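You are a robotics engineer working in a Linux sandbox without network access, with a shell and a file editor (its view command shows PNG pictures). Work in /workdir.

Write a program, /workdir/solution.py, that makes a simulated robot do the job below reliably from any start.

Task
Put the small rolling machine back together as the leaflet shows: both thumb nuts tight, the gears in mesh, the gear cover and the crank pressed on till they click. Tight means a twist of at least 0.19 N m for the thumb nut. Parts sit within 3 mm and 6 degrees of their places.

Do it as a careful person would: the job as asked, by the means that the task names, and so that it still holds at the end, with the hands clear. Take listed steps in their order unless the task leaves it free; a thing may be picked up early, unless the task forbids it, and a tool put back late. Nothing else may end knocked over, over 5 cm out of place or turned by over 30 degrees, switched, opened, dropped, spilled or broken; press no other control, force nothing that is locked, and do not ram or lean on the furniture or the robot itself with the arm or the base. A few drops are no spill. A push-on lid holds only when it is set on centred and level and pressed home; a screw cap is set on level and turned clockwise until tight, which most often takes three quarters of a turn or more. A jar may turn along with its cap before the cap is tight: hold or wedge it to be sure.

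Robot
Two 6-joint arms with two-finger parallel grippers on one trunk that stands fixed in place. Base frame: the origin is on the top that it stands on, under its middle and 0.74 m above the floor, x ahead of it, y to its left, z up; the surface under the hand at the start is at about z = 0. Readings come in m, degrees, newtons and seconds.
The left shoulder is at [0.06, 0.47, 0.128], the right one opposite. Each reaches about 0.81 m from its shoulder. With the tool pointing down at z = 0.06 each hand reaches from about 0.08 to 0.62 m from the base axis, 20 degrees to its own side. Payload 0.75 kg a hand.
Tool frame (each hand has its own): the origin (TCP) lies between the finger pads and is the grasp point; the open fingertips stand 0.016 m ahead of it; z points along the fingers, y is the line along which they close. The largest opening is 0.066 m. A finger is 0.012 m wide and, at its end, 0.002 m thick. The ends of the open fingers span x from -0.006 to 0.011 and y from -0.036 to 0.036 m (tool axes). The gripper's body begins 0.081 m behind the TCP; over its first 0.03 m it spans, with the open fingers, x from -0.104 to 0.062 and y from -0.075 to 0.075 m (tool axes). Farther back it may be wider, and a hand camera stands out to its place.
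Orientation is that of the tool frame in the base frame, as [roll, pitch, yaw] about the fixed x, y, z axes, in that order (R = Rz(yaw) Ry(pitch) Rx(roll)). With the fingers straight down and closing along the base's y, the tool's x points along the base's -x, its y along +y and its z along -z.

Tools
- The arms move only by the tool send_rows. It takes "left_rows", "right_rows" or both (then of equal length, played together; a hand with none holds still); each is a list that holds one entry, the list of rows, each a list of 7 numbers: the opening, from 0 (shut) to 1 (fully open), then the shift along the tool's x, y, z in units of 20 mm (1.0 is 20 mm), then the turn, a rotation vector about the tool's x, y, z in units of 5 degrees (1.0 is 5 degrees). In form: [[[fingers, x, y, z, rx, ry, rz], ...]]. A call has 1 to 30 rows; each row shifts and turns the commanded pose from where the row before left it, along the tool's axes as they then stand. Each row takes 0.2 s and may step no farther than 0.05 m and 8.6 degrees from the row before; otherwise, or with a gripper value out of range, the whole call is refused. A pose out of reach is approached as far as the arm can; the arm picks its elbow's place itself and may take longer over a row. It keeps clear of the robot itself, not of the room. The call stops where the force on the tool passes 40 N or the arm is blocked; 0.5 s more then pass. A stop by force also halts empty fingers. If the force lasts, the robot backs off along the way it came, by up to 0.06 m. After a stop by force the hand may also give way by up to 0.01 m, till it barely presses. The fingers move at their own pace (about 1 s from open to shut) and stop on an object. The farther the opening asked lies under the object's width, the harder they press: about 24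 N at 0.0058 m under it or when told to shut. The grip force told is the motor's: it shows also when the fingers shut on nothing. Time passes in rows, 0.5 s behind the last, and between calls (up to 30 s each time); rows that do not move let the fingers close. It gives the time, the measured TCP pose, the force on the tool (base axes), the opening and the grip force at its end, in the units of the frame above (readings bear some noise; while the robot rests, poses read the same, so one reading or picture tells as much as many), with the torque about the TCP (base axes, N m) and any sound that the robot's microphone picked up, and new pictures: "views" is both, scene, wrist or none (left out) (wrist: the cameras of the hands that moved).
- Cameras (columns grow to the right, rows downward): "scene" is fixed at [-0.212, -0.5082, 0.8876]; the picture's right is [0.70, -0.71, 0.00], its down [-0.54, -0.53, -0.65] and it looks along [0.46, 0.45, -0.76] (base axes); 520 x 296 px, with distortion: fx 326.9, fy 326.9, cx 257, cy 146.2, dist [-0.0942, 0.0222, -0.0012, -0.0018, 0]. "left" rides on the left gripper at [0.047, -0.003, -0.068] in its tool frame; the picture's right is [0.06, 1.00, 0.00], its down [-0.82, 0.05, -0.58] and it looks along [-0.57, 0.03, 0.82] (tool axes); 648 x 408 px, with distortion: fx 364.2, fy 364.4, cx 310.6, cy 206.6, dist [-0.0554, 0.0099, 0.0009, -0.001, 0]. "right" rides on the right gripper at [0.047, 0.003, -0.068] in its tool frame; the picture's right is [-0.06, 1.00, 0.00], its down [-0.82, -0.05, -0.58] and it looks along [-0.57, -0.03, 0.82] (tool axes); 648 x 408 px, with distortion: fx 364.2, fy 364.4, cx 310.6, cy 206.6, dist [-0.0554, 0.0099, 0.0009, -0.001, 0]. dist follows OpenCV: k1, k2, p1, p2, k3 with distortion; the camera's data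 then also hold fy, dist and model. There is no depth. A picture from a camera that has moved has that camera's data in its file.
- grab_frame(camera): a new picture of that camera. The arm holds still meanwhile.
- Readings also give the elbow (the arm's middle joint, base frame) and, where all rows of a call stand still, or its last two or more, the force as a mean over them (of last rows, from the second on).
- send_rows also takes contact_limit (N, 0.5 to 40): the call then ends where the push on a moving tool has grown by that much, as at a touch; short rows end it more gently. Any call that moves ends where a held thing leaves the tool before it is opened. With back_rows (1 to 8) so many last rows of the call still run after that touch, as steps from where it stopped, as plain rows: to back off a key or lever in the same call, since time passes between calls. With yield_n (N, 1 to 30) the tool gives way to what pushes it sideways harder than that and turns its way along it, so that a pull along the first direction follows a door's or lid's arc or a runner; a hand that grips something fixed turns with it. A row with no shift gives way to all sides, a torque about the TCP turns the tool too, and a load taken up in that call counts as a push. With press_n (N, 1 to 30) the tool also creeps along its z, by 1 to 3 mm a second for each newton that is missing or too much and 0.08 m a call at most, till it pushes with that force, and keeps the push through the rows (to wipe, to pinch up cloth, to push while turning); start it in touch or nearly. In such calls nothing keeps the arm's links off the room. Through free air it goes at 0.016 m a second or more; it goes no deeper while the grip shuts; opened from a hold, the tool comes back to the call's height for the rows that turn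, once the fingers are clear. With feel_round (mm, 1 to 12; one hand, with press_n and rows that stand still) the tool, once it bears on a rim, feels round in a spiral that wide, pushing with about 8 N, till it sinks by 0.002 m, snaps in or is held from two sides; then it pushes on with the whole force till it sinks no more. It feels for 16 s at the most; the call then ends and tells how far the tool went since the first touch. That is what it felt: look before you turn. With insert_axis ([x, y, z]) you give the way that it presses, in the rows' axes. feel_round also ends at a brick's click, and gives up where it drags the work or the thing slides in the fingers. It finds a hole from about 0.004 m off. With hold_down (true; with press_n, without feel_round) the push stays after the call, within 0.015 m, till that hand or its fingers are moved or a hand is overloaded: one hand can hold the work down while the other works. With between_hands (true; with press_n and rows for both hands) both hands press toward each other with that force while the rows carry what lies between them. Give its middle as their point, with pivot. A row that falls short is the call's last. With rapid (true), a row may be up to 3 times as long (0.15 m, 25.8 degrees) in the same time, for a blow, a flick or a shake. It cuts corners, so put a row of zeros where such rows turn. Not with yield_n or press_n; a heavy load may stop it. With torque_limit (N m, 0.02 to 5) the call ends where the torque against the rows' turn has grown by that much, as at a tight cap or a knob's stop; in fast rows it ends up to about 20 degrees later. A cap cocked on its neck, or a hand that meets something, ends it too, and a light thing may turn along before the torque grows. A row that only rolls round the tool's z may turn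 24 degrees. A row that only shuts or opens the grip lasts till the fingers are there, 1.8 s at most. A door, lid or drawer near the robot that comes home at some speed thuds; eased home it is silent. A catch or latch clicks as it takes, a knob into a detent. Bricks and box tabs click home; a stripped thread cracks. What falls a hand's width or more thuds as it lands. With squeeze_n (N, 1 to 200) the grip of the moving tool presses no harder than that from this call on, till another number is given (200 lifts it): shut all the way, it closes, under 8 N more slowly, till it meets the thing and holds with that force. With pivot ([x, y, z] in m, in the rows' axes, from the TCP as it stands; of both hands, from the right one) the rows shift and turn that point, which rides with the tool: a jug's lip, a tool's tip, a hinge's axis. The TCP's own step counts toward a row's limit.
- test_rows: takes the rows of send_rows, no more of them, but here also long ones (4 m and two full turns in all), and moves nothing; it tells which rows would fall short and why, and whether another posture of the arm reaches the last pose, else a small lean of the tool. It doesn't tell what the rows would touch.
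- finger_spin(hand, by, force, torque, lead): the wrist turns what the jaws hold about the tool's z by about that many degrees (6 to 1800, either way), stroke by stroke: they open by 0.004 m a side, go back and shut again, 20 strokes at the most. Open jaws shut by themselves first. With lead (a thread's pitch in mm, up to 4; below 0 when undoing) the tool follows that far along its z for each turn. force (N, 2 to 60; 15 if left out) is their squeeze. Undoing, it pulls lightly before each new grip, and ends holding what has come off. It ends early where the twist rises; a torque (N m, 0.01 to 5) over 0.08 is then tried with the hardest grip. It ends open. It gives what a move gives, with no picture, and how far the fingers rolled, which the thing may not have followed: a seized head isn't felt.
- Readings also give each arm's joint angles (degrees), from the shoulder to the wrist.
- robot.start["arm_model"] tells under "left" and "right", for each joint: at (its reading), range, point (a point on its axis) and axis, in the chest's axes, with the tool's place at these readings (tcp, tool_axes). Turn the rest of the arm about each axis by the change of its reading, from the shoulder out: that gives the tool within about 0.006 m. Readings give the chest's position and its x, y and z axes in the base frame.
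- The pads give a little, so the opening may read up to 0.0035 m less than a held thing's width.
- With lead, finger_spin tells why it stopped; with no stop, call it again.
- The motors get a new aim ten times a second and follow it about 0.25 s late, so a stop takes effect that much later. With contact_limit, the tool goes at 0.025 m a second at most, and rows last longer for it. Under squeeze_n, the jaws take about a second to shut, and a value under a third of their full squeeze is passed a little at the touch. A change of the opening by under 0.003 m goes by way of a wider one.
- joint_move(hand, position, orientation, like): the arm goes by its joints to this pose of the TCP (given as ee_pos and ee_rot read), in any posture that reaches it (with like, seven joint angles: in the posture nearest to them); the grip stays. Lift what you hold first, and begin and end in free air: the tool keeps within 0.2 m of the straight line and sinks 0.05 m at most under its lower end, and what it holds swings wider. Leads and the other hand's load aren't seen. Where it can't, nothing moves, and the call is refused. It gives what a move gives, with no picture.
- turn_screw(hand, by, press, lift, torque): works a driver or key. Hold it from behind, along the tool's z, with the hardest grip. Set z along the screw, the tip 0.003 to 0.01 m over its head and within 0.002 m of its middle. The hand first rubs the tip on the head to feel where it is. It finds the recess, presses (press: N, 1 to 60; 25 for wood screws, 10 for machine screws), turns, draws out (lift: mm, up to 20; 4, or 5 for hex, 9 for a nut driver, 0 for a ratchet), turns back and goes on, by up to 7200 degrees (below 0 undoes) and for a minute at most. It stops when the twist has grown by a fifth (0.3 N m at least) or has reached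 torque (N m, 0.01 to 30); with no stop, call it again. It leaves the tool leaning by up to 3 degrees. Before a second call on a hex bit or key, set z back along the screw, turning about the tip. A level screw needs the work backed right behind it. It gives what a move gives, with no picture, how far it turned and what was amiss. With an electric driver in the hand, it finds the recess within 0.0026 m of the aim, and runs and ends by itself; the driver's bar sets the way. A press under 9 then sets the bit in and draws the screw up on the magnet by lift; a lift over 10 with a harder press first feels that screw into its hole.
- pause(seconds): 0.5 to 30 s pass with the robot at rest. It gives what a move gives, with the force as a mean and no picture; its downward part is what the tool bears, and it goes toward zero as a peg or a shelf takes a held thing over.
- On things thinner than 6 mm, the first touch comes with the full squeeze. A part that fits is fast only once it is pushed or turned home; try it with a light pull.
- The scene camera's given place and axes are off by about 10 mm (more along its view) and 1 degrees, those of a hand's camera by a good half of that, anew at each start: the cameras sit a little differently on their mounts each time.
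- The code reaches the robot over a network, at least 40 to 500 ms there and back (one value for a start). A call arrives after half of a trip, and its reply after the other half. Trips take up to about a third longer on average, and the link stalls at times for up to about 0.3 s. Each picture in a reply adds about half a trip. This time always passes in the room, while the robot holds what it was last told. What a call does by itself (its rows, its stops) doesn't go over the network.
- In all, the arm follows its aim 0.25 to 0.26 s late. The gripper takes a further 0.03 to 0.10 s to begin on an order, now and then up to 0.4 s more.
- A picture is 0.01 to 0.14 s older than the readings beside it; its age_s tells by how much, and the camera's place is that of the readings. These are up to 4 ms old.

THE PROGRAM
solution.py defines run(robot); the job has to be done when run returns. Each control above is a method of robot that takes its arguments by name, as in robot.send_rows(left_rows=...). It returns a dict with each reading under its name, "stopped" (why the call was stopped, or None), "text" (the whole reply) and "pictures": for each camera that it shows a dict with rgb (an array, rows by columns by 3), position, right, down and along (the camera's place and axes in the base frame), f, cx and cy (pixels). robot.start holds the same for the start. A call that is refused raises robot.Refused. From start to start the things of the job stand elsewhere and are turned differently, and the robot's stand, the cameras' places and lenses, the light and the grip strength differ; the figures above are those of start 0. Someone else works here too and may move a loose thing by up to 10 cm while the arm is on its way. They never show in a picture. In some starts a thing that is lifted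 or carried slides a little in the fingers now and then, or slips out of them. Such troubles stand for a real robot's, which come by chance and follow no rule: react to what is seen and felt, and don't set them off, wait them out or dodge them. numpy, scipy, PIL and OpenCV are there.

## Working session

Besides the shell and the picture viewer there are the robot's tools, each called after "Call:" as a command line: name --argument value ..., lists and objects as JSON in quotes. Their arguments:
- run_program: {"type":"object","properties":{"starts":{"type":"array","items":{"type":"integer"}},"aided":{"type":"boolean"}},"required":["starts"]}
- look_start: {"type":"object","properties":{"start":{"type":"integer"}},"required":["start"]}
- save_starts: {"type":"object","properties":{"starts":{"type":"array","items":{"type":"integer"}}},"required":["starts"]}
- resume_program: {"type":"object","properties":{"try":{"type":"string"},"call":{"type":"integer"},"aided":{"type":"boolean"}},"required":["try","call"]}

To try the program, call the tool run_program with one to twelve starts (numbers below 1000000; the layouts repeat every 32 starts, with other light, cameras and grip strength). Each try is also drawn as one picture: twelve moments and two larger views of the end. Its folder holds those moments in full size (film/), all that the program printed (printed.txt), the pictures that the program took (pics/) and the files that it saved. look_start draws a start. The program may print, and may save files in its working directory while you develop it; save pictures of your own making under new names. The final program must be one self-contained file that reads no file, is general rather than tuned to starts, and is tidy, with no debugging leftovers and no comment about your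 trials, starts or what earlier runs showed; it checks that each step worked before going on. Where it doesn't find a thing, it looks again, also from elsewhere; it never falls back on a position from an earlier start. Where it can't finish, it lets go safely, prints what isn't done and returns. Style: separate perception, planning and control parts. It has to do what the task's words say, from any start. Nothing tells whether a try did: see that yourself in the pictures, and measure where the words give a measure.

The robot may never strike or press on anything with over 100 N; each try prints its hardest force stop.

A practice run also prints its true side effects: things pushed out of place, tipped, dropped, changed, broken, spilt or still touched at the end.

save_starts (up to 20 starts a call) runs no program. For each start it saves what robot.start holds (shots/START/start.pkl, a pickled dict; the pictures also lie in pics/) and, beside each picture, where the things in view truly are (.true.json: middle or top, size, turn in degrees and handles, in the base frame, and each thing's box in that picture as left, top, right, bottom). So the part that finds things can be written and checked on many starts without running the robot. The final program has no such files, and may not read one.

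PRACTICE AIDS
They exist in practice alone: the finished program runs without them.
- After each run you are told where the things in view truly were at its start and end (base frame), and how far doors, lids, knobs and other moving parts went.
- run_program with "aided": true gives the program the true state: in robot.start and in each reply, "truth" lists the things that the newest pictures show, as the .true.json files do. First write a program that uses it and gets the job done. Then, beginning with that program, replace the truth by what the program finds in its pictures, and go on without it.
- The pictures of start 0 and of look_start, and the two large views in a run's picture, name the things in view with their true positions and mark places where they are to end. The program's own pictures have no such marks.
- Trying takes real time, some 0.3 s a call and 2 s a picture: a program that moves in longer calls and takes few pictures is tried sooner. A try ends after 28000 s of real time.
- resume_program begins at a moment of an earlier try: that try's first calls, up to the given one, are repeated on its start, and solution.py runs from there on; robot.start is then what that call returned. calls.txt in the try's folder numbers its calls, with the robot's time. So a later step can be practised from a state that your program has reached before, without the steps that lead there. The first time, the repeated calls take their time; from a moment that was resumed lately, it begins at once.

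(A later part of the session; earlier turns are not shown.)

```bash
cd /workdir; cat src/a_base.py src/d_vision.py
```

```text
"""Put the small rolling machine together.

The file has four parts: geometry and the models of robot and kit, perception,
planning, and control with the steps of the leaflet.  Lengths are in metres,
angles in radians, and poses are 4 x 4 matrices.
"""
import copy
import itertools
import re
from dataclasses import dataclass
from functools import cached_property, lru_cache

import cv2
import numpy as np
from scipy.spatial import cKDTree
from scipy.spatial.transform import Rotation

MM = 1e-3
DEG = np.pi / 180
X, Y, Z = np.eye(3)


class Trouble(Exception):
    """A step did not work out."""


# ---------------------------------------------------------------------------
# Geometry
# ---------------------------------------------------------------------------

def rot(vector):
    return cv2.Rodrigues(np.asarray(vector, float))[0]


def rotvec(R):
    return Rotation.from_matrix(R).as_rotvec()


def pose(R=np.eye(3), p=(0, 0, 0)):
    T = np.eye(4)
    T[:3, :3] = R
    T[:3, 3] = p
    return T


def shift(x=0.0, y=0.0, z=0.0):
    return pose(p=(x, y, z))


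def upright(p, yaw=0.0):
    return pose(rot(yaw * Z), p)


def twist(x):
    return pose(rot(x[3:6]), x[:3])


def untwist(T):
    return np.r_[T[:3, 3], rotvec(T[:3, :3])]


def inv(T):
    return pose(T[:3, :3].T, -T[:3, :3].T @ T[:3, 3])


def apply(T, points):
    return np.asarray(points) @ T[:3, :3].T + T[:3, 3]


def norm(v):
    return np.linalg.norm(v, axis=-1)


def unit(v):
    return v / (norm(v)[..., None] + 1e-12)


def wrap(angle, period=2 * np.pi):
    return (angle + period / 2) % period - period / 2


def yaw_of(T):
    return np.arctan2(T[1, 0] - T[0, 1], T[0, 0] + T[1, 1])


def arc(cosine):
    return np.arccos(np.clip(cosine, -1, 1))


def lean_of(T):
    return arc(T[2, 2])


def flat(T):
    """The upright pose on the table under a pose."""
    return upright(T[:3, 3] * [1, 1, 0], yaw_of(T))


def yaw_to(v):
    return np.arctan2(v[1], v[0])


def blend(A, B, t):
    """The pose a fraction t of the way from A to B."""
    R = A[:3, :3] @ rot(t * rotvec(A[:3, :3].T @ B[:3, :3]))
    return pose(R, A[:3, 3] + t * (B[:3, 3] - A[:3, 3]))


def level_fit(model, seen):
    """The pose on the table that best carries points in x and y onto others."""
    a, b = (points @ [1, 1j] for points in (model, seen))
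    turn = np.angle(np.vdot(a - a.mean(), b - b.mean()))
    origin = b.mean() - np.exp(1j * turn) * a.mean()
    return upright((origin.real, origin.imag, 0), turn)


def sigmas(*values):
    """Three lengths in mm and three angles in degrees, as a twist."""
    return np.array(values, float) * np.repeat([MM, DEG], 3)


# ---------------------------------------------------------------------------
# The arm's kinematics
# ---------------------------------------------------------------------------

class Chain:
    """One arm: the pose that its joints read, and the pose that it truly has."""

    ELBOW = np.array([0.0594, 0.0, 0.3])
    FOREARM = 0.3
    HAND = 0.1995
    LOW = np.array([-150, -70, 24, -120, 12, -168]) * DEG
    HIGH = np.array([150, 66, 168, 120, 121, 168]) * DEG

    def __init__(self, side, shoulder):
        self.sign = 1 if side == "left" else -1
        self.shoulder = np.array(shoulder, float)
        self.offsets = np.zeros(6)
        self.sag = np.zeros(3)

    def links(self, q):
        """The tool's pose, and the axis of each joint with a point on it."""
        s = self.sign
        waist = rot(-s * q[0] * Z)
        upper = waist @ rot(q[1] * Y)
        fore = upper @ rot(q[2] * Y)
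        roll = fore @ rot(-s * q[3] * Z)
        hand = roll @ rot(q[4] * Y) @ rot(-s * q[5] * Z)
        elbow = self.shoulder + upper @ self.ELBOW
        wrist = elbow + self.FOREARM * fore[:, 2]
        axes = np.array([-s * Z, waist[:, 1], waist[:, 1], -s * fore[:, 2], roll[:, 1], -s * hand[:, 2]])
        points = np.array([self.shoulder, self.shoulder, elbow, wrist, wrist, wrist])
        return pose(hand, wrist + self.HAND * hand[:, 2]), axes, points

    def forward(self, q):
        return self.links(q)[0]

    def inverse(self, T):
        """Joints for a pose, elbow up and wrist bent down; None beyond the arm's length."""
        s = self.sign
        w = T[:3, 3] - self.HAND * T[:3, 2] - self.shoulder
        upper, far = norm(self.ELBOW), norm(w)
        if not 0.05 < far < upper + self.FOREARM:
            return None
        knee = np.arctan2(self.ELBOW[0], self.ELBOW[2])
        inner = np.arccos((upper ** 2 + far ** 2 - self.FOREARM ** 2) / (2 * upper * far))
        bend = np.arccos((far ** 2 - upper ** 2 - self.FOREARM ** 2) / (2 * upper * self.FOREARM))
        heading = np.arctan2(w[1], w[0])
        lift = np.arctan2(norm(w[:2]), w[2]) - inner - knee
        M = (rot(heading * Z) @ rot((lift + bend + knee) * Y)).T @ T[:3, :3]
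        return np.array([-s * heading, lift, bend + knee, -s * np.arctan2(M[1, 2], M[0, 2]),
                         lean_of(M), -s * np.arctan2(M[2, 1], -M[2, 0])])

    @staticmethod
    def levers(q):
        """How far out the upper arm, the forearm and the hand point."""
        upper, fore = np.sin(q[1] + 0.2), np.sin(q[1] + q[2])
        return upper, fore, fore * np.cos(q[4]) + np.cos(q[1] + q[2]) * np.sin(q[4]) * np.cos(q[3])

    def slack(self, q, offsets=None, sag=None):
        """How far each joint truly stands from its reading."""
        slack = np.array(self.offsets if offsets is None else offsets)
        sag = self.sag if sag is None else sag
        upper, fore, hand = self.levers(q)
        slack[[1, 2, 4]] += sag * [upper + 0.6 * fore, fore - 1, hand]
        return slack

    def true_pose(self, q):
        return self.forward(q + self.slack(q))

    def joints_for(self, T):
        """The readings at which the tool truly has this pose; None if out of reach."""
        true = self.inverse(T)
        if true is None:
            return None
        q = true - self.slack(true - self.offsets)
        return q if np.all(q > self.LOW) and np.all(q < self.HIGH) else None


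# ---------------------------------------------------------------------------
# Perception: fitting a shape to a picture
# ---------------------------------------------------------------------------

LINEAR = ((np.arange(256) / 255) ** 2.2).astype(np.float32)


def sample(image, pixels):
    pixels = np.ascontiguousarray(pixels, np.float32)
    return cv2.remap(image, pixels, None, cv2.INTER_LINEAR, borderMode=cv2.BORDER_REPLICATE)


def edge_channels(gx, gy, weight):
    """Edge directions from colour gradients: two channels regardless of sign, two with it."""
    def total(image):
        return image[..., 0] + image[..., 1] + image[..., 2]
    xx, yy = total(gx * gx), total(gy * gy)
    plain, signed = weight / (xx + yy + 20.0 ** 2), weight / np.sqrt(3 * (xx + yy + 40.0 ** 2))
    return np.dstack([(xx - yy) * plain, 2 * total(gx * gy) * plain, total(gx) * signed, total(gy) * signed])


def balanced(light):
    """A picture with the exposure and the colour cast taken out, by the table that fills much of it."""
    colours = light[::4, ::4].reshape(-1, 3) + 1e-3
    level = max(np.percentile(colours[:, 1], 65), 0.01)
    casts, cast = np.log(colours[:, ::2] / colours[:, 1:2]) - TABLE_TINT, np.zeros(2)
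    for _ in range(2):
        table = np.all(np.abs(casts - cast) < 0.35, 1) & (colours[:, 1] > 0.3 * level)
        cast = np.median(casts[table], 0) if table.mean() > 0.15 else cast
    return light * np.float32(0.25 / level * np.exp([-cast[0], 0, -cast[1]]))


class Picture:
    """A picture in linear light with its lens, and where the camera stood."""

    def __init__(self, data):
        self.rgb = np.asarray(data["rgb"], np.uint8)
        self.light = balanced(cv2.GaussianBlur(LINEAR[self.rgb], (0, 0), 0.6))
        self.size = np.array(self.rgb.shape[1::-1])
        self.focal = np.array([data["f"], data.get("fy", data["f"])])
        self.centre = np.array([data["cx"], data["cy"]])
        self.lens = np.array(data.get("dist", np.zeros(5)), float)
        u, _, v = np.linalg.svd(np.c_[data["right"], data["down"], data["along"]])
        self.pose = pose(u @ v, data["position"])
        self.free = np.zeros(self.rgb.shape[:2], np.float32)
        self.free[3:-3, 3:-3] = 1
        self.joints = None

    def project(self, points):
        """Pixels of points in the camera's frame."""
        depth = np.maximum(points[..., 2], 0.004)
        x, y = points[..., 0] / depth, points[..., 1] / depth
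        r = np.minimum(x * x + y * y, 2)
        k1, k2, p1, p2, k3 = self.lens
        bent = np.stack([x * k + 2 * p1 * x * y + p2 * (r + 2 * x * x),
                         y * k + 2 * p2 * x * y + p1 * (r + 2 * y * y)], -1)
        return bent * self.focal + self.centre

    def pixels(self, points):
        """Pixels of points in the base frame."""
        return self.project(apply(inv(self.pose), points))

    def shows(self, points):
        local = apply(inv(self.pose), np.atleast_2d(points))
        return (sample(self.free, self.project(local)[None])[0] > 0.99) & (local[:, 2] > 0.5 * norm(local))

    def mask_fingers(self, mount, opening):
        outline = np.array([[30, 70, -36], [30, 14, -36], [15.9, 17.4, -20], [8.9, 2.1, 15.5], [8.7, 0, 16],
                            [-1.2, 0, 16], [-25.5, 6.7, -50.3]]) * MM + opening / 2 * Y
        covered = np.zeros(self.free.shape, np.uint8)
        for side in (1, -1):
            pixels = self.project(apply(inv(mount), outline * [1, side, 1]))
            border = self.centre[0] + side * 2000
            polygon = np.vstack([pixels, [[pixels[-1, 0], 900], [border, 900], [border, pixels[0, 1]]]])
            cv2.fillPoly(covered, [np.clip(polygon, -3000, 3000).astype(np.int32)], 1)
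        self.free[cv2.dilate(covered, np.ones((7, 7), np.uint8)) > 0] = 0

    def uncover(self, points):
        """Take the fingers' mask off round points that lie in front of the fingers."""
        hull = cv2.convexHull(np.rint(self.pixels(points)).astype(np.int32))
        inside = cv2.fillConvexPoly(np.zeros(self.free.shape, np.uint8), hull, 1)
        self.free[3:-3, 3:-3] = np.maximum(self.free, cv2.dilate(inside, np.ones((15, 15), np.uint8)))[3:-3, 3:-3]

    @cached_property
    def colours(self):
        """Where the picture shows bare wood, blue and black."""
        red, green, blue = cv2.split(cv2.GaussianBlur(self.light, (0, 0), 1.0) + 1e-3)
        red, blue = np.log(red / green), np.log(blue / green)
        masks = {"wood": (blue > -1.7) & (blue < -0.4) & (red > -0.25) & (red < 0.5) & (green > 0.03),
                 "blue": (blue > 0.45) & (blue - red > 1.0), "black": (green < 0.07) & (blue > -0.7) & (blue < 0.45)}
        return {name: mask & (self.free > 0) for name, mask in masks.items()}

    def look_up(self, mask, points):
        """For a sheet of points: 1 where they fall on a mask, and 1 where they are in view."""
        local = apply(inv(self.pose), points).astype(np.float32)
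        pixels, ahead = self.project(local), local[..., 2] > 0.5 * norm(local)
        return sample(np.float32(mask), pixels) * ahead, sample(self.free, pixels) * ahead

    @lru_cache(6)
    def edge_map(self, blur):
        if blur:
            return cv2.GaussianBlur(self.edge_map(0), (0, 0), blur) * np.float32(np.hypot(1, blur / 1.5))
        tone = np.sqrt(self.light) * 255
        return edge_channels(cv2.Sobel(tone, -1, 1, 0) / 4, cv2.Sobel(tone, -1, 0, 1) / 4, self.free)

    def find_edges(self, pixels, normals, signs, reach):
        """How far along its normal each pixel is from the likeliest edge, and that edge's strength."""
        half = np.ceil(reach.max()) + 2
        steps = np.arange(-half - 1, half + 1.1, 0.5)
        along = normals[:, ::-1] * [1, -1]
        line = pixels[:, None] + steps[None, :, None] * normals[:, None]
        light = sum(sample(self.light, line + k * along[:, None]) for k in (-1, 0, 1)) / 3
        tone = np.sqrt(light) * 255
        change, steps = tone[:, 4:] - tone[:, :-4], steps[2:-2]
        strength = norm(change) * (change.sum(2) * signs[:, None] >= 0)
        peaks = np.zeros_like(strength)
        peaks[:, 1:-1] = strength[:, 1:-1] * (strength[:, 1:-1] >= np.maximum(strength[:, :-2], strength[:, 2:]))
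        liking = np.minimum(peaks, 50 + 0.1 * peaks) * np.exp(-(steps / reach[:, None]) ** 2)
        liking *= np.abs(steps) <= reach[:, None] + 0.25
        rows, best = np.arange(len(pixels)), liking.argmax(1)
        slope = norm(light[:, 4:] - light[:, :-4])
        near = np.clip(best[:, None] + np.arange(-2, 3), 1, len(steps) - 2)
        top = near[rows, slope[rows[:, None], near].argmax(1)]
        a, b, c = slope[rows, top - 1], slope[rows, top], slope[rows, top + 1]
        offset = steps[top] + 0.5 * np.clip(0.5 * (a - c) / np.minimum(a - 2 * b + c, -1e-9), -1, 1)
        return offset, peaks[rows, best] * (liking[rows, best] > 0)


@dataclass
class Fit:
    pose: np.ndarray        # of the thing, in the base frame
    information: np.ndarray  # what the edges tell of a twist in the thing's frame
    spread: np.ndarray      # root of the twist's covariance afterwards
    support: float          # share of the edge points in view that lie on an edge
    count: int              # edge points in view
    evidence: float = 0.0   # length of outline that lies on an edge, less the length that does not


def spread_about(pivot, *values):
    """Root of a twist's covariance: so many mm along, and degrees about, axes through a pivot."""
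    T = pivot if np.ndim(pivot) == 2 else pose(p=pivot)
    R, p = T[:3, :3], T[:3, 3]
    return np.block([[R, np.cross(p, R.T).T], [np.zeros((3, 3)), R]]) * sigmas(*values)


def visible_edges(picture, shape, T, others):
    eye = picture.pose[:3, 3]
    own_eye = apply(inv(T), eye)
    points, tangents, signs = shape.edges(own_eye)
    seen = ~shape.hides(points, own_eye, -0.35 * MM)
    for other in others:
        seen &= ~other.hides(apply(T, points), eye)
    return points[seen], tangents[seen], signs[seen]


def linearise(picture, T, points, tangents):
    """Pixels, edge normals, and how a twist of the thing moves each pixel along its normal."""
    to_camera = inv(picture.pose) @ T
    pixels = picture.project(apply(to_camera, points))
    moves = np.stack([picture.project(apply(to_camera, points + 1e-5 * e)) - pixels for e in (X, Y, Z)], 1) / 1e-5
    along = unit(np.einsum("nk,nkc->nc", tangents, moves))
    normals = along[:, ::-1] * [-1, 1]
    slopes = np.einsum("nkc,nc->nk", moves, normals)
    return pixels, normals, np.hstack([slopes, np.cross(points, slopes)])


def search(picture, shape, T, spread, others):
    """The best pose within the spread, by annealing a cloud of poses on the edge map."""
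    rng = np.random.default_rng(0)
    points, tangents, signs = visible_edges(picture, shape, T, others)
    near = norm((picture.pixels(apply(T, points)) - picture.centre) / picture.size) < 0.8
    chosen = rng.permutation(np.flatnonzero(near))[:220]
    if len(chosen) < 8:
        return np.zeros(spread.shape[1])
    points, tangents, signs = points[chosen], tangents[chosen], signs[chosen]
    _, normals, J = linearise(picture, T, points, tangents)
    J = J @ spread
    wobble = np.sqrt(np.mean((J * J).sum(1)))
    if wobble < 0.7:
        return np.zeros(spread.shape[1])
    nx, ny = normals.T
    plain = signs == 0
    wanted = np.c_[(nx * nx - ny * ny) * plain, 2 * nx * ny * plain, nx * signs, ny * signs].astype(np.float32)
    to_camera = inv(picture.pose) @ T

    def scores(cloud, blur):
        twists = cloud @ spread.T
        R = (to_camera[:3, :3] @ Rotation.from_rotvec(twists[:, 3:]).as_matrix()).astype(np.float32)
        moved = points.astype(np.float32) @ R.transpose(0, 2, 1)
        moved += apply(to_camera, twists[:, :3])[:, None].astype(np.float32)
        found = np.einsum("snc,nc->sn", sample(picture.edge_map(blur), picture.project(moved)), wanted)
        return np.minimum(found, 0.9).mean(1) - 0.003 * (cloud * cloud).sum(1)

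    blurs = [b for b in (8, 4, 2) if b < wobble / 2] + [1, 1]
    cloud = rng.normal(size=(3000 if wobble > 4 else 800, spread.shape[1])) * 1.2
    cloud[0] = 0
    for blur in blurs:
        root = np.linalg.cholesky(np.linalg.inv(np.eye(J.shape[1]) + J.T @ J / len(J) / (0.6 * blur) ** 2))
        for keep in (40, 15):
            elite = cloud[np.argsort(-scores(cloud, blur))[:keep]]
            cloud = np.vstack([elite, np.repeat(elite, 400 // keep, 0)])
            cloud[keep:] += rng.normal(size=cloud[keep:].shape) @ root.T * rng.uniform(0.2, 1, (len(cloud) - keep, 1))
    return cloud[np.argmax(scores(cloud, 1))]


def locate(picture, shape, guess, spread, others=()):
    """Fit a shape to a picture, from a guess of its pose and the spread of that guess."""
    k = spread.shape[1]
    z = search(picture, shape, guess, spread, others)
    for reach in (3.0, 2.0, 1.5, 1.5):
        T = guess @ twist(spread @ z)
        points, tangents, signs = visible_edges(picture, shape, T, others)
        seen = picture.shows(apply(T, points)) if len(points) else np.zeros(0, bool)
        if seen.sum() < 8:
            return Fit(guess, np.zeros((6, 6)), spread, 0.0, int(seen.sum()))
        pixels, normals, J = linearise(picture, T, points[seen], tangents[seen])
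        offset, strength = picture.find_edges(pixels, normals, signs[seen], np.full(len(pixels), reach))
        share = np.clip(cKDTree(pixels).query(pixels, 2)[0][:, 1] / 1.5, 0.05, 1)
        trust = share * strength ** 2 / (strength ** 2 + 14.0 ** 2) / 0.45 ** 2
        A, step = J @ spread, np.zeros(k)
        for _ in range(5):
            miss = offset - A @ step
            weight = trust / (1 + (miss / (0.35 * reach)) ** 2) ** 2
            H = A.T @ (A * weight[:, None]) + np.eye(k)
            step = np.linalg.solve(H, A.T @ (weight * offset) - z)
        z = z + step
    hits = (np.abs(miss) < 0.9) * np.minimum(strength / 16, 1)
    after = spread @ np.linalg.cholesky(np.linalg.inv(H))
    return Fit(guess @ twist(spread @ z), J.T @ (J * weight[:, None]), after, share @ hits / share.sum(), len(pixels),
               share @ (1.5 * hits - 0.5))


def track(picture, shape, guess, tight, wide, others=()):
    """Fit a shape that has most likely stayed where it was, but may have moved."""
    best = locate(picture, shape, guess, tight, others)
    for _ in range(3):
        moved = locate(picture, shape, best.pose, wide, others)
        if moved.evidence < best.evidence + 0.08 * abs(best.evidence) + 3:
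            break
        best = moved
    return best


def doubt_left(picture, thing, spread, point, others):
    """How far sideways a point of a thing would still be in doubt after a fit, and from how many edge points."""
    points, tangents, _ = visible_edges(picture, thing.shape, thing.pose, others)
    seen = picture.shows(apply(thing.pose, points)) if len(points) else []
    if np.sum(seen) >= 8:
        A = linearise(picture, thing.pose, points[seen], tangents[seen])[2] @ spread / 1.5
        spread = spread @ np.linalg.cholesky(np.linalg.inv(A.T @ A + np.eye(A.shape[1])))
    return np.linalg.norm((spread[:3].T + np.cross(spread[3:].T, point))[:, :2]), np.sum(seen)


# ---------------------------------------------------------------------------
# Perception: calibrating a hand's camera and its arm
# ---------------------------------------------------------------------------

def fit_mount(shots, mount):
    """How the camera sits on the hand, from (picture, opening) pairs that show the fingers."""
    tool = inv(mount)
    spread = spread_about(mount, 5, 5, 7, 0.5, 0.5, 0.5)
    support = []
    for picture, opening in shots:
        picture.pose = np.eye(4)
        fit = locate(picture, finger_shape(opening), tool, spread)
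        support.append(fit.support)
        if fit.support > 0.7:
            tool, spread = fit.pose, fit.spread
    if max(support) <= 0.7:
        raise Trouble("the hand's camera does not show its fingers")
    return inv(tool)


class Calibration:
    """Joint offsets, sag and camera mount of an arm, from views of one thing on the table."""

    PRIOR = np.r_[np.array([1.5, 0.35, 0.35, 3, 3, 4, 0.2, 0.2, 0.3]) * DEG,
                  sigmas(0.5, 0.15, 0.4, 0.1, 0.3, 0.2), sigmas(30, 30, 0.3, 0.02, 0.02, 10)]
    SCATTER = np.diag(sigmas(0.25, 0.25, 0.25, 0.06, 0.06, 0.06) ** 2)

    def __init__(self, chain, mount, landmark):
        self.chain, self.first_mount, self.first_landmark = chain, mount, landmark
        self.x = np.r_[chain.offsets, chain.sag, np.zeros(12)]
        self.root = np.diag(self.PRIOR)
        self.views, self.misses = [], []

    @property
    def agreeing(self):
        """How many views the calibration explains."""
        return np.sum(np.less(self.misses, 60))

    def mount(self, x=None):
        return twist((self.x if x is None else x)[9:15]) @ self.first_mount

    def landmark(self, x=None):
        return self.first_landmark @ twist((self.x if x is None else x)[15:])

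    def seen_from(self, q, x):
        return inv(self.chain.forward(q + self.chain.slack(q, x[:6], x[6:9])) @ self.mount(x)) @ self.landmark(x)

    def miss(self, q, seen, x):
        D = inv(seen) @ self.seen_from(q, x)
        return np.r_[D[:3, 3], rotvec(D[:3, :3])]

    def slopes(self, q, seen):
        here = self.miss(q, seen, self.x)
        return np.array([self.miss(q, seen, self.x + e) - here for e in 1e-6 * np.eye(len(self.x))]).T / 1e-6

    def spread(self, q):
        """How far off the landmark may appear from these joints."""
        A = self.slopes(q, self.seen_from(q, self.x)) @ self.root
        return np.linalg.cholesky(2 * A @ A.T + 9 * self.SCATTER)

    def take_in(self, picture, shape):
        """Learn from a picture of the landmark; tells whether it shows the landmark well."""
        guess, q = self.landmark(), picture.joints
        spreads = [spread_about(inv(guess) @ picture.pose, 10, 10, 8, 2.5, 2.5, 4)] + [self.spread(q)] * bool(self.views)
        # A wide search can settle on the outline with the lean still wrong, so a second one turns about the top face.
        leaning = spread_about(shape.points[0] * Z, 1.5, 1.5, 4, 3, 3, 1)
        fit = max((track(picture, shape, locate(picture, shape, guess, spread).pose, leaning, leaning)
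                   for spread in spreads), key=lambda fit: fit.evidence)
        if fit.support > 0.75:
            self.add(q, inv(picture.pose) @ fit.pose, fit.information)
        return fit.support > 0.75

    def add(self, q, seen, information):
        covariance = np.linalg.inv(information + np.eye(6)) + self.SCATTER
        self.views.append((q, seen, np.linalg.inv(np.linalg.cholesky(covariance))))
        for _ in range(4):
            H, b, self.misses = np.diag(self.PRIOR ** -2), self.x / self.PRIOR ** 2, []
            for joints, found, whiten in self.views:
                r, A = whiten @ self.miss(joints, found, self.x), whiten @ self.slopes(joints, found)
                self.misses.append(r @ r)
                weight = 1 / (1 + r @ r / 30) if len(self.views) > 3 else 1
                H, b = H + weight * A.T @ A, b + weight * A.T @ r
            self.x = self.x - np.linalg.solve(H, b)
        self.root = np.linalg.cholesky(np.linalg.inv(H))
        self.chain.offsets, self.chain.sag = self.x[:6], self.x[6:9]
```

```bash
cd /workdir; cat src/l_fit.py src/m_job.py
```

```text
# ---------------------------------------------------------------------------
# Control: setting a part into the machine
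# ---------------------------------------------------------------------------

def machine_spread(machine, across, up, lean, turn):
    return spread_about([0, 0, machine.shape.points[:, 2].mean()], across, across, up, lean, lean, turn)


def see_machine(bench, picture, hiding, least=30):
    """Correct the machine's pose by a picture; tells whether it shows the machine there."""
    machine, others = bench.machine, hiding + bench.near(bench.machine)
    middle = machine.shape.points.mean(0)
    level = upright([*apply(machine.pose, middle)[:2], middle[2]], yaw_of(machine.pose)) @ pose(p=-middle)
    fit = track(picture, machine.shape, level, machine_spread(machine, 1, 0.7, 0.2, 0.4),
                machine_spread(machine, 5, 1, 0.3, 3), others)
    if fit.support > 0.55 and fit.count > least:
        machine.pose = fit.pose
        return True
    return False


def see_fitted(picture, machine, step, yaw):
    """How a part stands off its place, as a pose in the place's frame; None if the picture does not show it."""
    place, shape = machine.pose @ step.place(yaw), step.shape
    guesses = [place @ pose(rot(lean * DEG * Y)) for lean in ((-4, -2, 0, 2, 4) if shape is WIPER else (0,))]
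    fit = max((locate(picture, shape, guess, rest_spread(shape, guess, 0.8, 4, 1), [machine]) for guess in guesses),
              key=lambda fit: fit.evidence)
    say("CHECK", shape.name, "%.2f" % fit.support, six(inv(place) @ fit.pose), fit.count)  #dev
    return inv(place) @ fit.pose if fit.support > 0.5 and fit.count > 15 else None


class Fitting:
    """Takes the part that an arm holds down through the gates of its step; heights are in mm."""

    TRIALS = [(r * np.cos(a), r * np.sin(a), turn) for r, a, turn in
              zip(np.sqrt(np.linspace(-0.6, 7, 40).clip(0)), np.arange(40) * 2.4, itertools.cycle((0, 0, 1, -1, 0)))]

    def __init__(self, crew, arm, step, yaw, scatter):
        self.crew, self.bench, self.arm, self.step, self.yaw = crew, crew.bench, arm, step, yaw
        self.scatter, self.top, self.fall, arm.latched = scatter, step.rest + step.rise / MM, 0, False

    def tool_at(self, height, x=0, y=0, turn=0):
        x, y, turn = self.scatter * np.array([x, y, turn * {GEAR: 4, PLATE: 0.3}.get(self.step.shape, 1)])
        place = upright(np.array([self.step.x + x, y, height]) * MM, self.yaw + turn * DEG)
        return self.bench.machine.pose @ place @ inv(self.arm.load.pose)

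    @property
    def height(self):
        return apply(inv(self.bench.machine.pose), self.arm.held.pose[:3, 3])[2] / MM

    def tell(self, *words):  #dev
        say("  ", *words, six(inv(self.bench.machine.pose @ upright((self.step.x * MM, 0, 0), self.yaw)) @ self.arm.held.pose), self.arm.force)  #dev

    def run(self):
        """Set the part in; where that fails, it is lifted out of the machine again."""
        self.inspect()
        try:
            for gate, floor in zip(self.step.gates, self.step.gates[1:] + (self.step.rest,)):
                self.pass_gate(gate, floor)
            if self.fall > MM:
                self.descend(self.step.rest + self.fall / MM)
            else:
                self.press_home()
        except Trouble:
            self.lift_out()
            raise

    def lift_out(self):
        self.arm.move(shift(z=max(self.top - self.height, 0) * MM) @ self.arm.tool, pace=0.006, free=False)

    def see(self):
        picture = self.arm.picture()
        self.arm.see_load(picture, [self.bench.machine])
        return see_machine(self.bench, picture, [self.arm.held])

    def inspect(self):
        """Measure part and machine in one picture from a lookout, and hover over the place."""
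        crew, arm, step, machine = self.crew, self.arm, self.step, self.bench.machine
        berth = step.berth(machine, self.yaw)
        options = place_options(crew.space(arm, hand=hand_on(arm.pinch)), step.shape, inv(arm.load.pose), berth)
        self.fall = (options[0][1] - berth.pose)[2, 3] if options else berth.falls[-1]
        if options:
            self.yaw = yaw_of(inv(machine.pose) @ options[0][1])
        elif not is_tall(step.shape):
            raise Trouble("the %s cannot be set in as it is held" % step.shape.name)
        lookouts = plan_inspection(crew.space(arm), arm.preview, machine, machine_spread(machine, 4, 1, 0.3, 1.5),
                                   np.array([step.x, 0, step.gates[-1]]) * MM, self.tool_at(self.top))
        looked = False
        for lookout, rise in itertools.islice(lookouts, 4):
            if crew.gets_to(arm, lookout):
                looked = True
                if self.see():
                    arm.move(shift(z=rise) @ self.tool_at(self.top))
                    arm.move(self.tool_at(self.top))
                    return
        if looked:
            crew.find_machine()
        raise Trouble("the machine is not seen from over the place of the %s" % step.shape.name)

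    def look_again(self, gate, n):
        """Before a new try at a gate: the part may have given way in the fingers."""
        tall = is_tall(self.step.shape)
        if gate == self.step.gates[0] and (n % (4 if tall else 8) == 0 or tall and n % 2 == 0 and self.arm.bears):
            self.lift_out()
            self.inspect()
        elif not tall:
            self.hover(gate + 3, (0, 0, 0), False, 0)
            self.see()

    def hover(self, height, trial, free, tries):
        """Hold the part at a height over its place; tells whether it got down there."""
        T = self.tool_at(height, *trial)
        self.descend(height + 12)
        self.arm.move(T, pace=0.005, free=False)
        if self.height > height + 3.5 and self.arm.bears:
            self.tell("NOTE blocked")  #dev
            self.arm.move(self.tool_at(self.height + 4), free=False)
            return False
        self.arm.settle(T, 0.6 * MM, 1.5 * MM, point=self.arm.load.pose[:3, 3], tries=tries, free=free)
        return True

    def descend(self, height):
        """Go down a stretch on which nothing should be in the way."""
        while self.height > height + 4:
            goal = max(height, self.height - 20)
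            self.arm.move(self.tool_at(goal), pace=0.006, free=False)
            if self.height > goal + 7:
                raise Trouble("the %s is stuck on its way down" % self.step.shape.name)
            if goal == height:
                break

    def pass_gate(self, gate, floor):
        """Peck lightly at a gate, a little to all sides if need be, until the part goes through."""
        free, blocked = gate == self.step.gates[0], 0
        for n, trial in enumerate(self.TRIALS):
            if n:
                self.look_again(gate, n)
            if not self.hover(gate + 3, trial, free, 6 if free else 2):
                blocked += 1
            elif self.sinks(gate, floor, trial):
                return
            if blocked == 6:
                break
        raise Trouble("the %s does not go in" % self.step.shape.name)

    def sinks(self, gate, floor, trial):
        """Lower the part by stages into a gate that has free way down to a floor; tells whether it follows."""
        self.tell("hover")  #dev
        stages = [(gate - 3.5, gate - 1.2), (gate - 6.5, max(gate - 3, floor + 2.3))]
        if gate - floor > (10.5 if floor == self.step.rest else 14):
            stages += [(gate - 9, gate - 4.8), (gate - 11.5, gate - 7)]
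        for n, (aim, height) in enumerate(stages):
            self.arm.move(self.tool_at(aim, *trial), pace=0.003, free=False)
            self.tell(*(("on",) if n else ("PECK", gate)))  #dev
            if self.height > height and (n or self.arm.force[2] > 3):
                return False
        return True

    def press_home(self):
        arm, step = self.arm, self.step
        self.descend(step.rest + 8)
        for depth in (3, 6, 9, 13, 17, 22):
            arm.move(self.tool_at(step.rest - depth), pace=0.003, free=False)
            self.tell("seat", depth)  #dev
            if arm.latched if step.clicks else self.height < step.rest + 2 or depth > 6:
                break
        else:
            raise Trouble("the %s does not click home" % step.shape.name)
        if not step.clicks and self.height > step.rest + 6:
            raise Trouble("the %s does not go down to its place" % step.shape.name)
        # A light pull undoes the click, so such a part is let go while it is still pressed.
        arm.move(shift(z=-2 * MM) @ arm.tool if step.clicks else self.tool_at(self.height + 0.5), free=False)


class NutDriver:
    """Turns a nut down its thread, stroke by stroke, and tightens it."""

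    OPENING, RISE, SEATED, TIGHT = 0.031, 0.03, 0.15, 0.22
    FREE_RUN = 5.75 * 360 * DEG

    def __init__(self, crew, step, nut):
        self.crew, self.bench, self.step, self.nut = crew, crew.bench, step, nut
        self.arm, self.grips, self.turned = None, None, 0

    def run(self):
        for _ in range(3):
            self.move_in()
            try:
                tight = self.drive()
            except Trouble:
                say("NOTE", short_trace())  #dev
                tight = False
            if not self.look_from_above():
                self.crew.find_machine()
                self.centre()
            if tight:
                return
        raise Trouble("the thumb nut does not get tight")

    def move_in(self):
        """Choose the arm and its stroke, and bring the open fingers over the nut."""
        crew, nut = self.crew, self.nut
        plans = [(*plan_stroke(crew.space(arm, nut, hand=hand_shape(24, 7)), nut.pose), arm) for arm in crew.arms]
        _, self.grips, self.arm = min(plans, key=lambda plan: plan[0])
        say("stroke plans", ["%.1f" % plan[0] for plan in plans], self.grips and (len(self.grips), 180 - lean_of(self.grips[0]) / DEG))  #dev
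        if self.grips is None:
            raise Trouble("no arm can turn the thumb nut")
        self.arm.set_fingers(self.OPENING + 5 * MM)
        crew.go(self.arm, self.arm.joints_for(shift(z=self.RISE) @ nut.pose @ self.grips[0]))

    def drive(self):
        """Long strokes while the nut runs free, then slow ones; tells whether their twist twice got high enough."""
        slow = [upright((0, 0, 0), -2.5 * DEG * k) @ self.grips[0] @ shift(-2.5 * MM) for k in range(20)]
        stops, stopped = [], False
        while len(stops) < 30:
            room = int((self.FREE_RUN - self.turned) / STROKE_STEP)
            if room > 2 and not stopped:
                stopped = self.stroke(self.grips[:room + 1], torque_limit=self.SEATED)
            else:
                stopped = self.stroke(slow, torque_limit=self.TIGHT)
                stops.append(stopped)
            if sum(stops[-6:]) == 2:
                # A stop twists back a little, so the last stroke runs on until the fingers slip.
                self.stroke(slow[:12])
                return True
        return False

    def centre(self):
        place = self.bench.machine.pose @ self.step.place()
        self.nut.pose = pose(self.nut.pose[:3, :3], [*place[:2, 3], self.nut.pose[2, 3]])

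    def see(self, picture):
        """Correct the poses of machine and nut by a picture; tells whether it shows the machine where it was."""
        nut = self.nut
        if not see_machine(self.bench, picture, [nut], least=10):
            return False
        self.centre()
        tight, wide = (rest_spread(NUT, nut.pose, across, 1, 0.1) for across in (1.5, 4))
        fit = track(picture, NUT, nut.pose, tight, wide, [self.bench.machine])
        if fit.support > 0.5:
            place = np.r_[fit.pose[:2, 3], np.clip(fit.pose[2, 3], PLATE_TOP * MM, (PLATE_TOP + THREAD) * MM)]
            nut.pose = pose(nut.pose[:3, :3], place)
            say("   nut at", fit.pose[:3, 3] / MM)  #dev
        return True

    def look_from_above(self):
        """Lift the open fingers off the nut and measure anew, as the twist may have turned the machine."""
        arm = self.arm
        arm.set_fingers(self.OPENING + 5 * MM)
        arm.move(shift(z=self.RISE + (self.nut.pose @ self.grips[0] - arm.tool)[2, 3]) @ arm.tool)
        return self.see(arm.picture())

    def take_hold(self, grip):
        """Shut the fingers on the nut; where it is not right between them, they come down on it anew."""
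        arm = self.arm
        for attempt in range(4):
            if attempt or not self.see(arm.picture()) or norm((self.nut.pose @ grip - arm.tool)[:3, 3]) > 6 * MM:
                say("NOTE anew" if attempt or norm((self.nut.pose @ grip - arm.tool)[:3, 3]) < 0.02 else "anew", attempt, (self.nut.pose @ grip - arm.tool)[:3, 3] / MM)  #dev
                if not self.look_from_above():
                    break
                arm.move(shift(z=self.RISE / 2) @ self.nut.pose @ grip)
                arm.move(self.nut.pose @ grip)
                self.see(arm.picture())
            arm.settle(self.nut.pose @ grip, 0.8 * MM, 1.0 * MM, 2 * DEG, PAD * Z, 4)
            arm.set_fingers(0)
            if abs(arm.opening - PINCHES[NUT][0].width * MM) < 3.5 * MM:
                return
        raise Trouble("the fingers do not find the thumb nut")

    def stroke(self, grips, **limit):
        """Grip the nut, turn through these grips and go back open; tells whether the twist rose to the limit."""
        arm = self.arm
        self.take_hold(grips[0])
        joints, before = [arm.joints_for(self.nut.pose @ grip) for grip in grips], arm.tool
        stopped = arm.follow(joints[1:], free=False, **limit) or ""
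        angle = (10 * DEG - yaw_of(arm.tool @ inv(before))) % (2 * np.pi) - 10 * DEG
        self.turned += angle
        say("  stroke %.0f" % (angle / DEG), limit, stopped[:50], arm.torque, arm.force, arm.opening)  #dev
        arm.set_fingers(self.OPENING)
        arm.follow(joints[np.argmin([travel(q, arm.q) for q in joints])::-1])
        return "torque" in stopped


def nudge_wiper(crew, step):
    """Push a wiper that leans outward in its slot upright with the shut fingertips."""
    machine, side = crew.bench.machine, np.sign(step.x)
    plans = [(*plan_nudge(crew.space(arm, hand=hand_shape(0)), machine.pose, side), arm) for arm in crew.arms]
    _, poses, arm = min(plans, key=lambda plan: plan[0])
    if poses is None:
        raise Trouble("no arm can reach the wiper that leans")
    arm.set_fingers(0)
    crew.go(arm, arm.joints_for(poses[0]))
    before = machine.pose
    see_machine(crew.bench, arm.picture(), [])
    outside, beside, pushed = (machine.pose @ inv(before) @ T for T in poses)
    near = blend(beside, outside, 0.25)
    arm.move(near)
    arm.settle(near, 0.7 * MM, 2 * MM, DEG)
    for T in (beside, pushed, pushed, beside):
        arm.move(T, pace=0.002)
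        say("NOTE nudge" if T is pushed else "  nudge", arm.side, apply(inv(machine.pose) @ arm.tool, [4 * MM, 0, 16 * MM]) / MM, arm.force)  #dev
    arm.move(outside)


# ---------------------------------------------------------------------------
# Control: the steps of the leaflet
# ---------------------------------------------------------------------------

class Job:
    def __init__(self, robot):
        self.crew = Crew(robot)
        self.bench, self.fetcher = self.crew.bench, Fetcher(self.crew)
        self.done, self.gear_turn = 0, 0.0

    def run(self):
        Survey(self.crew).run()
        self.assemble()

    def assemble(self):
        for step in STEPS[self.done:]:
            keep(self, "step %d %s" % (self.done, step.shape.name))  #dev
            self.do(step)
            self.done += 1
            self.bench.machine.shape = machine_shape(self.done)
            if step.shape is WIPER:
                self.straighten(step)
        keep(self, "step 15 wipers")  #dev
        for step in STEPS:
            if step.shape is WIPER:
                self.straighten(step)

    def goal(self, step):
        return step.berth(self.bench.machine, self.yaw_for(step))

    def yaw_for(self, step):
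        """A part's turn in the machine; the second gear's teeth go between those of the first."""
        return TOOTH / 2 - self.gear_turn if step.shape is GEAR and step.x < 0 else 0.0

    def do(self, step):
        part = self.seat(step)
        if step.shape is NUT:
            NutDriver(self.crew, step, part).run()
        self.bench.parts.remove(part)

    def seat(self, step):
        """Set a part in until it is seen to sit in its place; gives the part."""
        self.fetcher, setbacks = Fetcher(self.crew), 0
        for _ in range(8):
            try:
                self.put_back()
                part = self.set_in(step)
                if part and self.sits(step, part):
                    return part
            except Dropped as drop:
                say("DROPPED", step.shape.name, drop.part.middle / MM)  #dev
                self.fetcher.find_again(step.shape, drop.part.middle)
            except Trouble:
                say("NOTE setback", short_trace())  #dev
                setbacks += 1
                if setbacks == 3:
                    raise
        raise Trouble("the %s does not sit in its place" % step.shape.name)

    def set_in(self, step):
        """Fetch a part, set it into the machine and let go of it; gives the part, or None if it would not go in."""
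        twins = [self.goal(later) for later in STEPS[self.done + 1:] if later.shape is step.shape]
        arm = self.fetcher.fetch(step.shape, self.goal(step), twins[0] if twins else None)
        for scatter in (1, 1.5, 2):
            try:
                Fitting(self.crew, arm, step, self.yaw_for(step), scatter).run()
                break
            except Trouble:
                say("NOTE", short_trace())  #dev
                continue
        else:
            return None
        part = arm.let_go()
        self.bench.parts.append(part)
        arm.move(shift(z=max(clearing(part, arm.tool), step.rise if step.rise < 0.06 else 0)) @ arm.tool)
        return part

    def measure(self, step, yaw, is_right):
        """How a part stands off its place, from looks across the machine; None if it is not seen there.

        One look will do if it shows the part right; else the middle one of three counts.
        """
        crew, machine, arm, offs = self.crew, self.bench.machine, self.crew.active, []
        arm.set_fingers(FULL_OPENING)
        across = wrap(yaw_of(machine.pose) + np.pi / 2 - yaw_to(arm.chain.shoulder - machine.middle), np.pi)
        for bearing in across + np.array([0, np.pi, 0.7, -0.7]):
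            middle = Thing(step.shape, machine.pose @ step.place(yaw)).middle
            picture = crew.look(arm, middle, 0.24 if is_tall(step.shape) else 0.18, bearing, 0.7)
            if picture and see_machine(self.bench, picture, []):
                off = see_fitted(picture, Thing(machine_shape(self.done, step), machine.pose), step, yaw)
                offs += [] if off is None else [untwist(off)]
                if len(offs) == 3 or len(offs) == 1 and is_right(twist(offs[0])):
                    break
        return twist(np.median(offs, 0)) if offs else None

    def sits(self, step, part):
        """Look whether a part sits in its place, and note where it is."""
        shape, machine = step.shape, self.bench.machine
        yaw, fast = yaw_of(inv(machine.pose) @ part.pose), self.crew.active.latched or not step.clicks

        def is_home(off):
            turned = shape is CRANK and abs(yaw + yaw_of(off)) > 4 * DEG
            return off[2, 3] < (2.5 if shape is PLATE else 3.5) * MM and norm(off[:2, 3]) < 3.5 * MM \
                and lean_of(off) < 7 * DEG and not turned

        off = self.measure(step, yaw, is_home)
        if off is None:
            return not self.lies_about(part) and fast
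        part.pose = machine.pose @ step.place(yaw) @ off
        if shape is GEAR and step.x > 0:
            self.gear_turn = yaw + yaw_of(off)
        return fast and is_home(off)

    def lies_about(self, part):
        """Whether a part that was felt to go home but is not seen there lies on the table; it is then entered there."""
        try:
            part.pose = self.crew.look_for(part.shape, [part.middle], self.bench.things(part), most=6).pose
        except Trouble:
            return False
        return True

    def straighten(self, step):
        """A wiper can stay leaning outward in its slot; it is then pushed upright."""
        def stands(off):
            return np.sign(step.x) * apply(off, WIPER.bounds.mean(0))[0] < 2 * MM

        for _ in range(4):
            off = self.measure(step, 0.0, stands)
            if off is None or stands(off):
                return
            nudge_wiper(self.crew, step)
        raise Trouble("a wiper does not stay upright")

    def put_back(self):
        """Set down what a hand still holds."""
        for arm in self.crew.arms:
            if arm.load:
                self.fetcher.put_down(arm, self.fetcher.source)

    def stand_clear(self):
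        self.put_back()
        if self.crew.active:
            self.crew.park(self.crew.active)


def run(robot):
    job = Job(robot)
    for stage in (job.run, job.stand_clear):
        try:
            stage()
        except Exception as trouble:
            left = [step.shape.name for step in STEPS[job.done:]]
            print("Stopped: %s. Not fitted: %s." % (trouble, ", ".join(left) or "nothing"))
```

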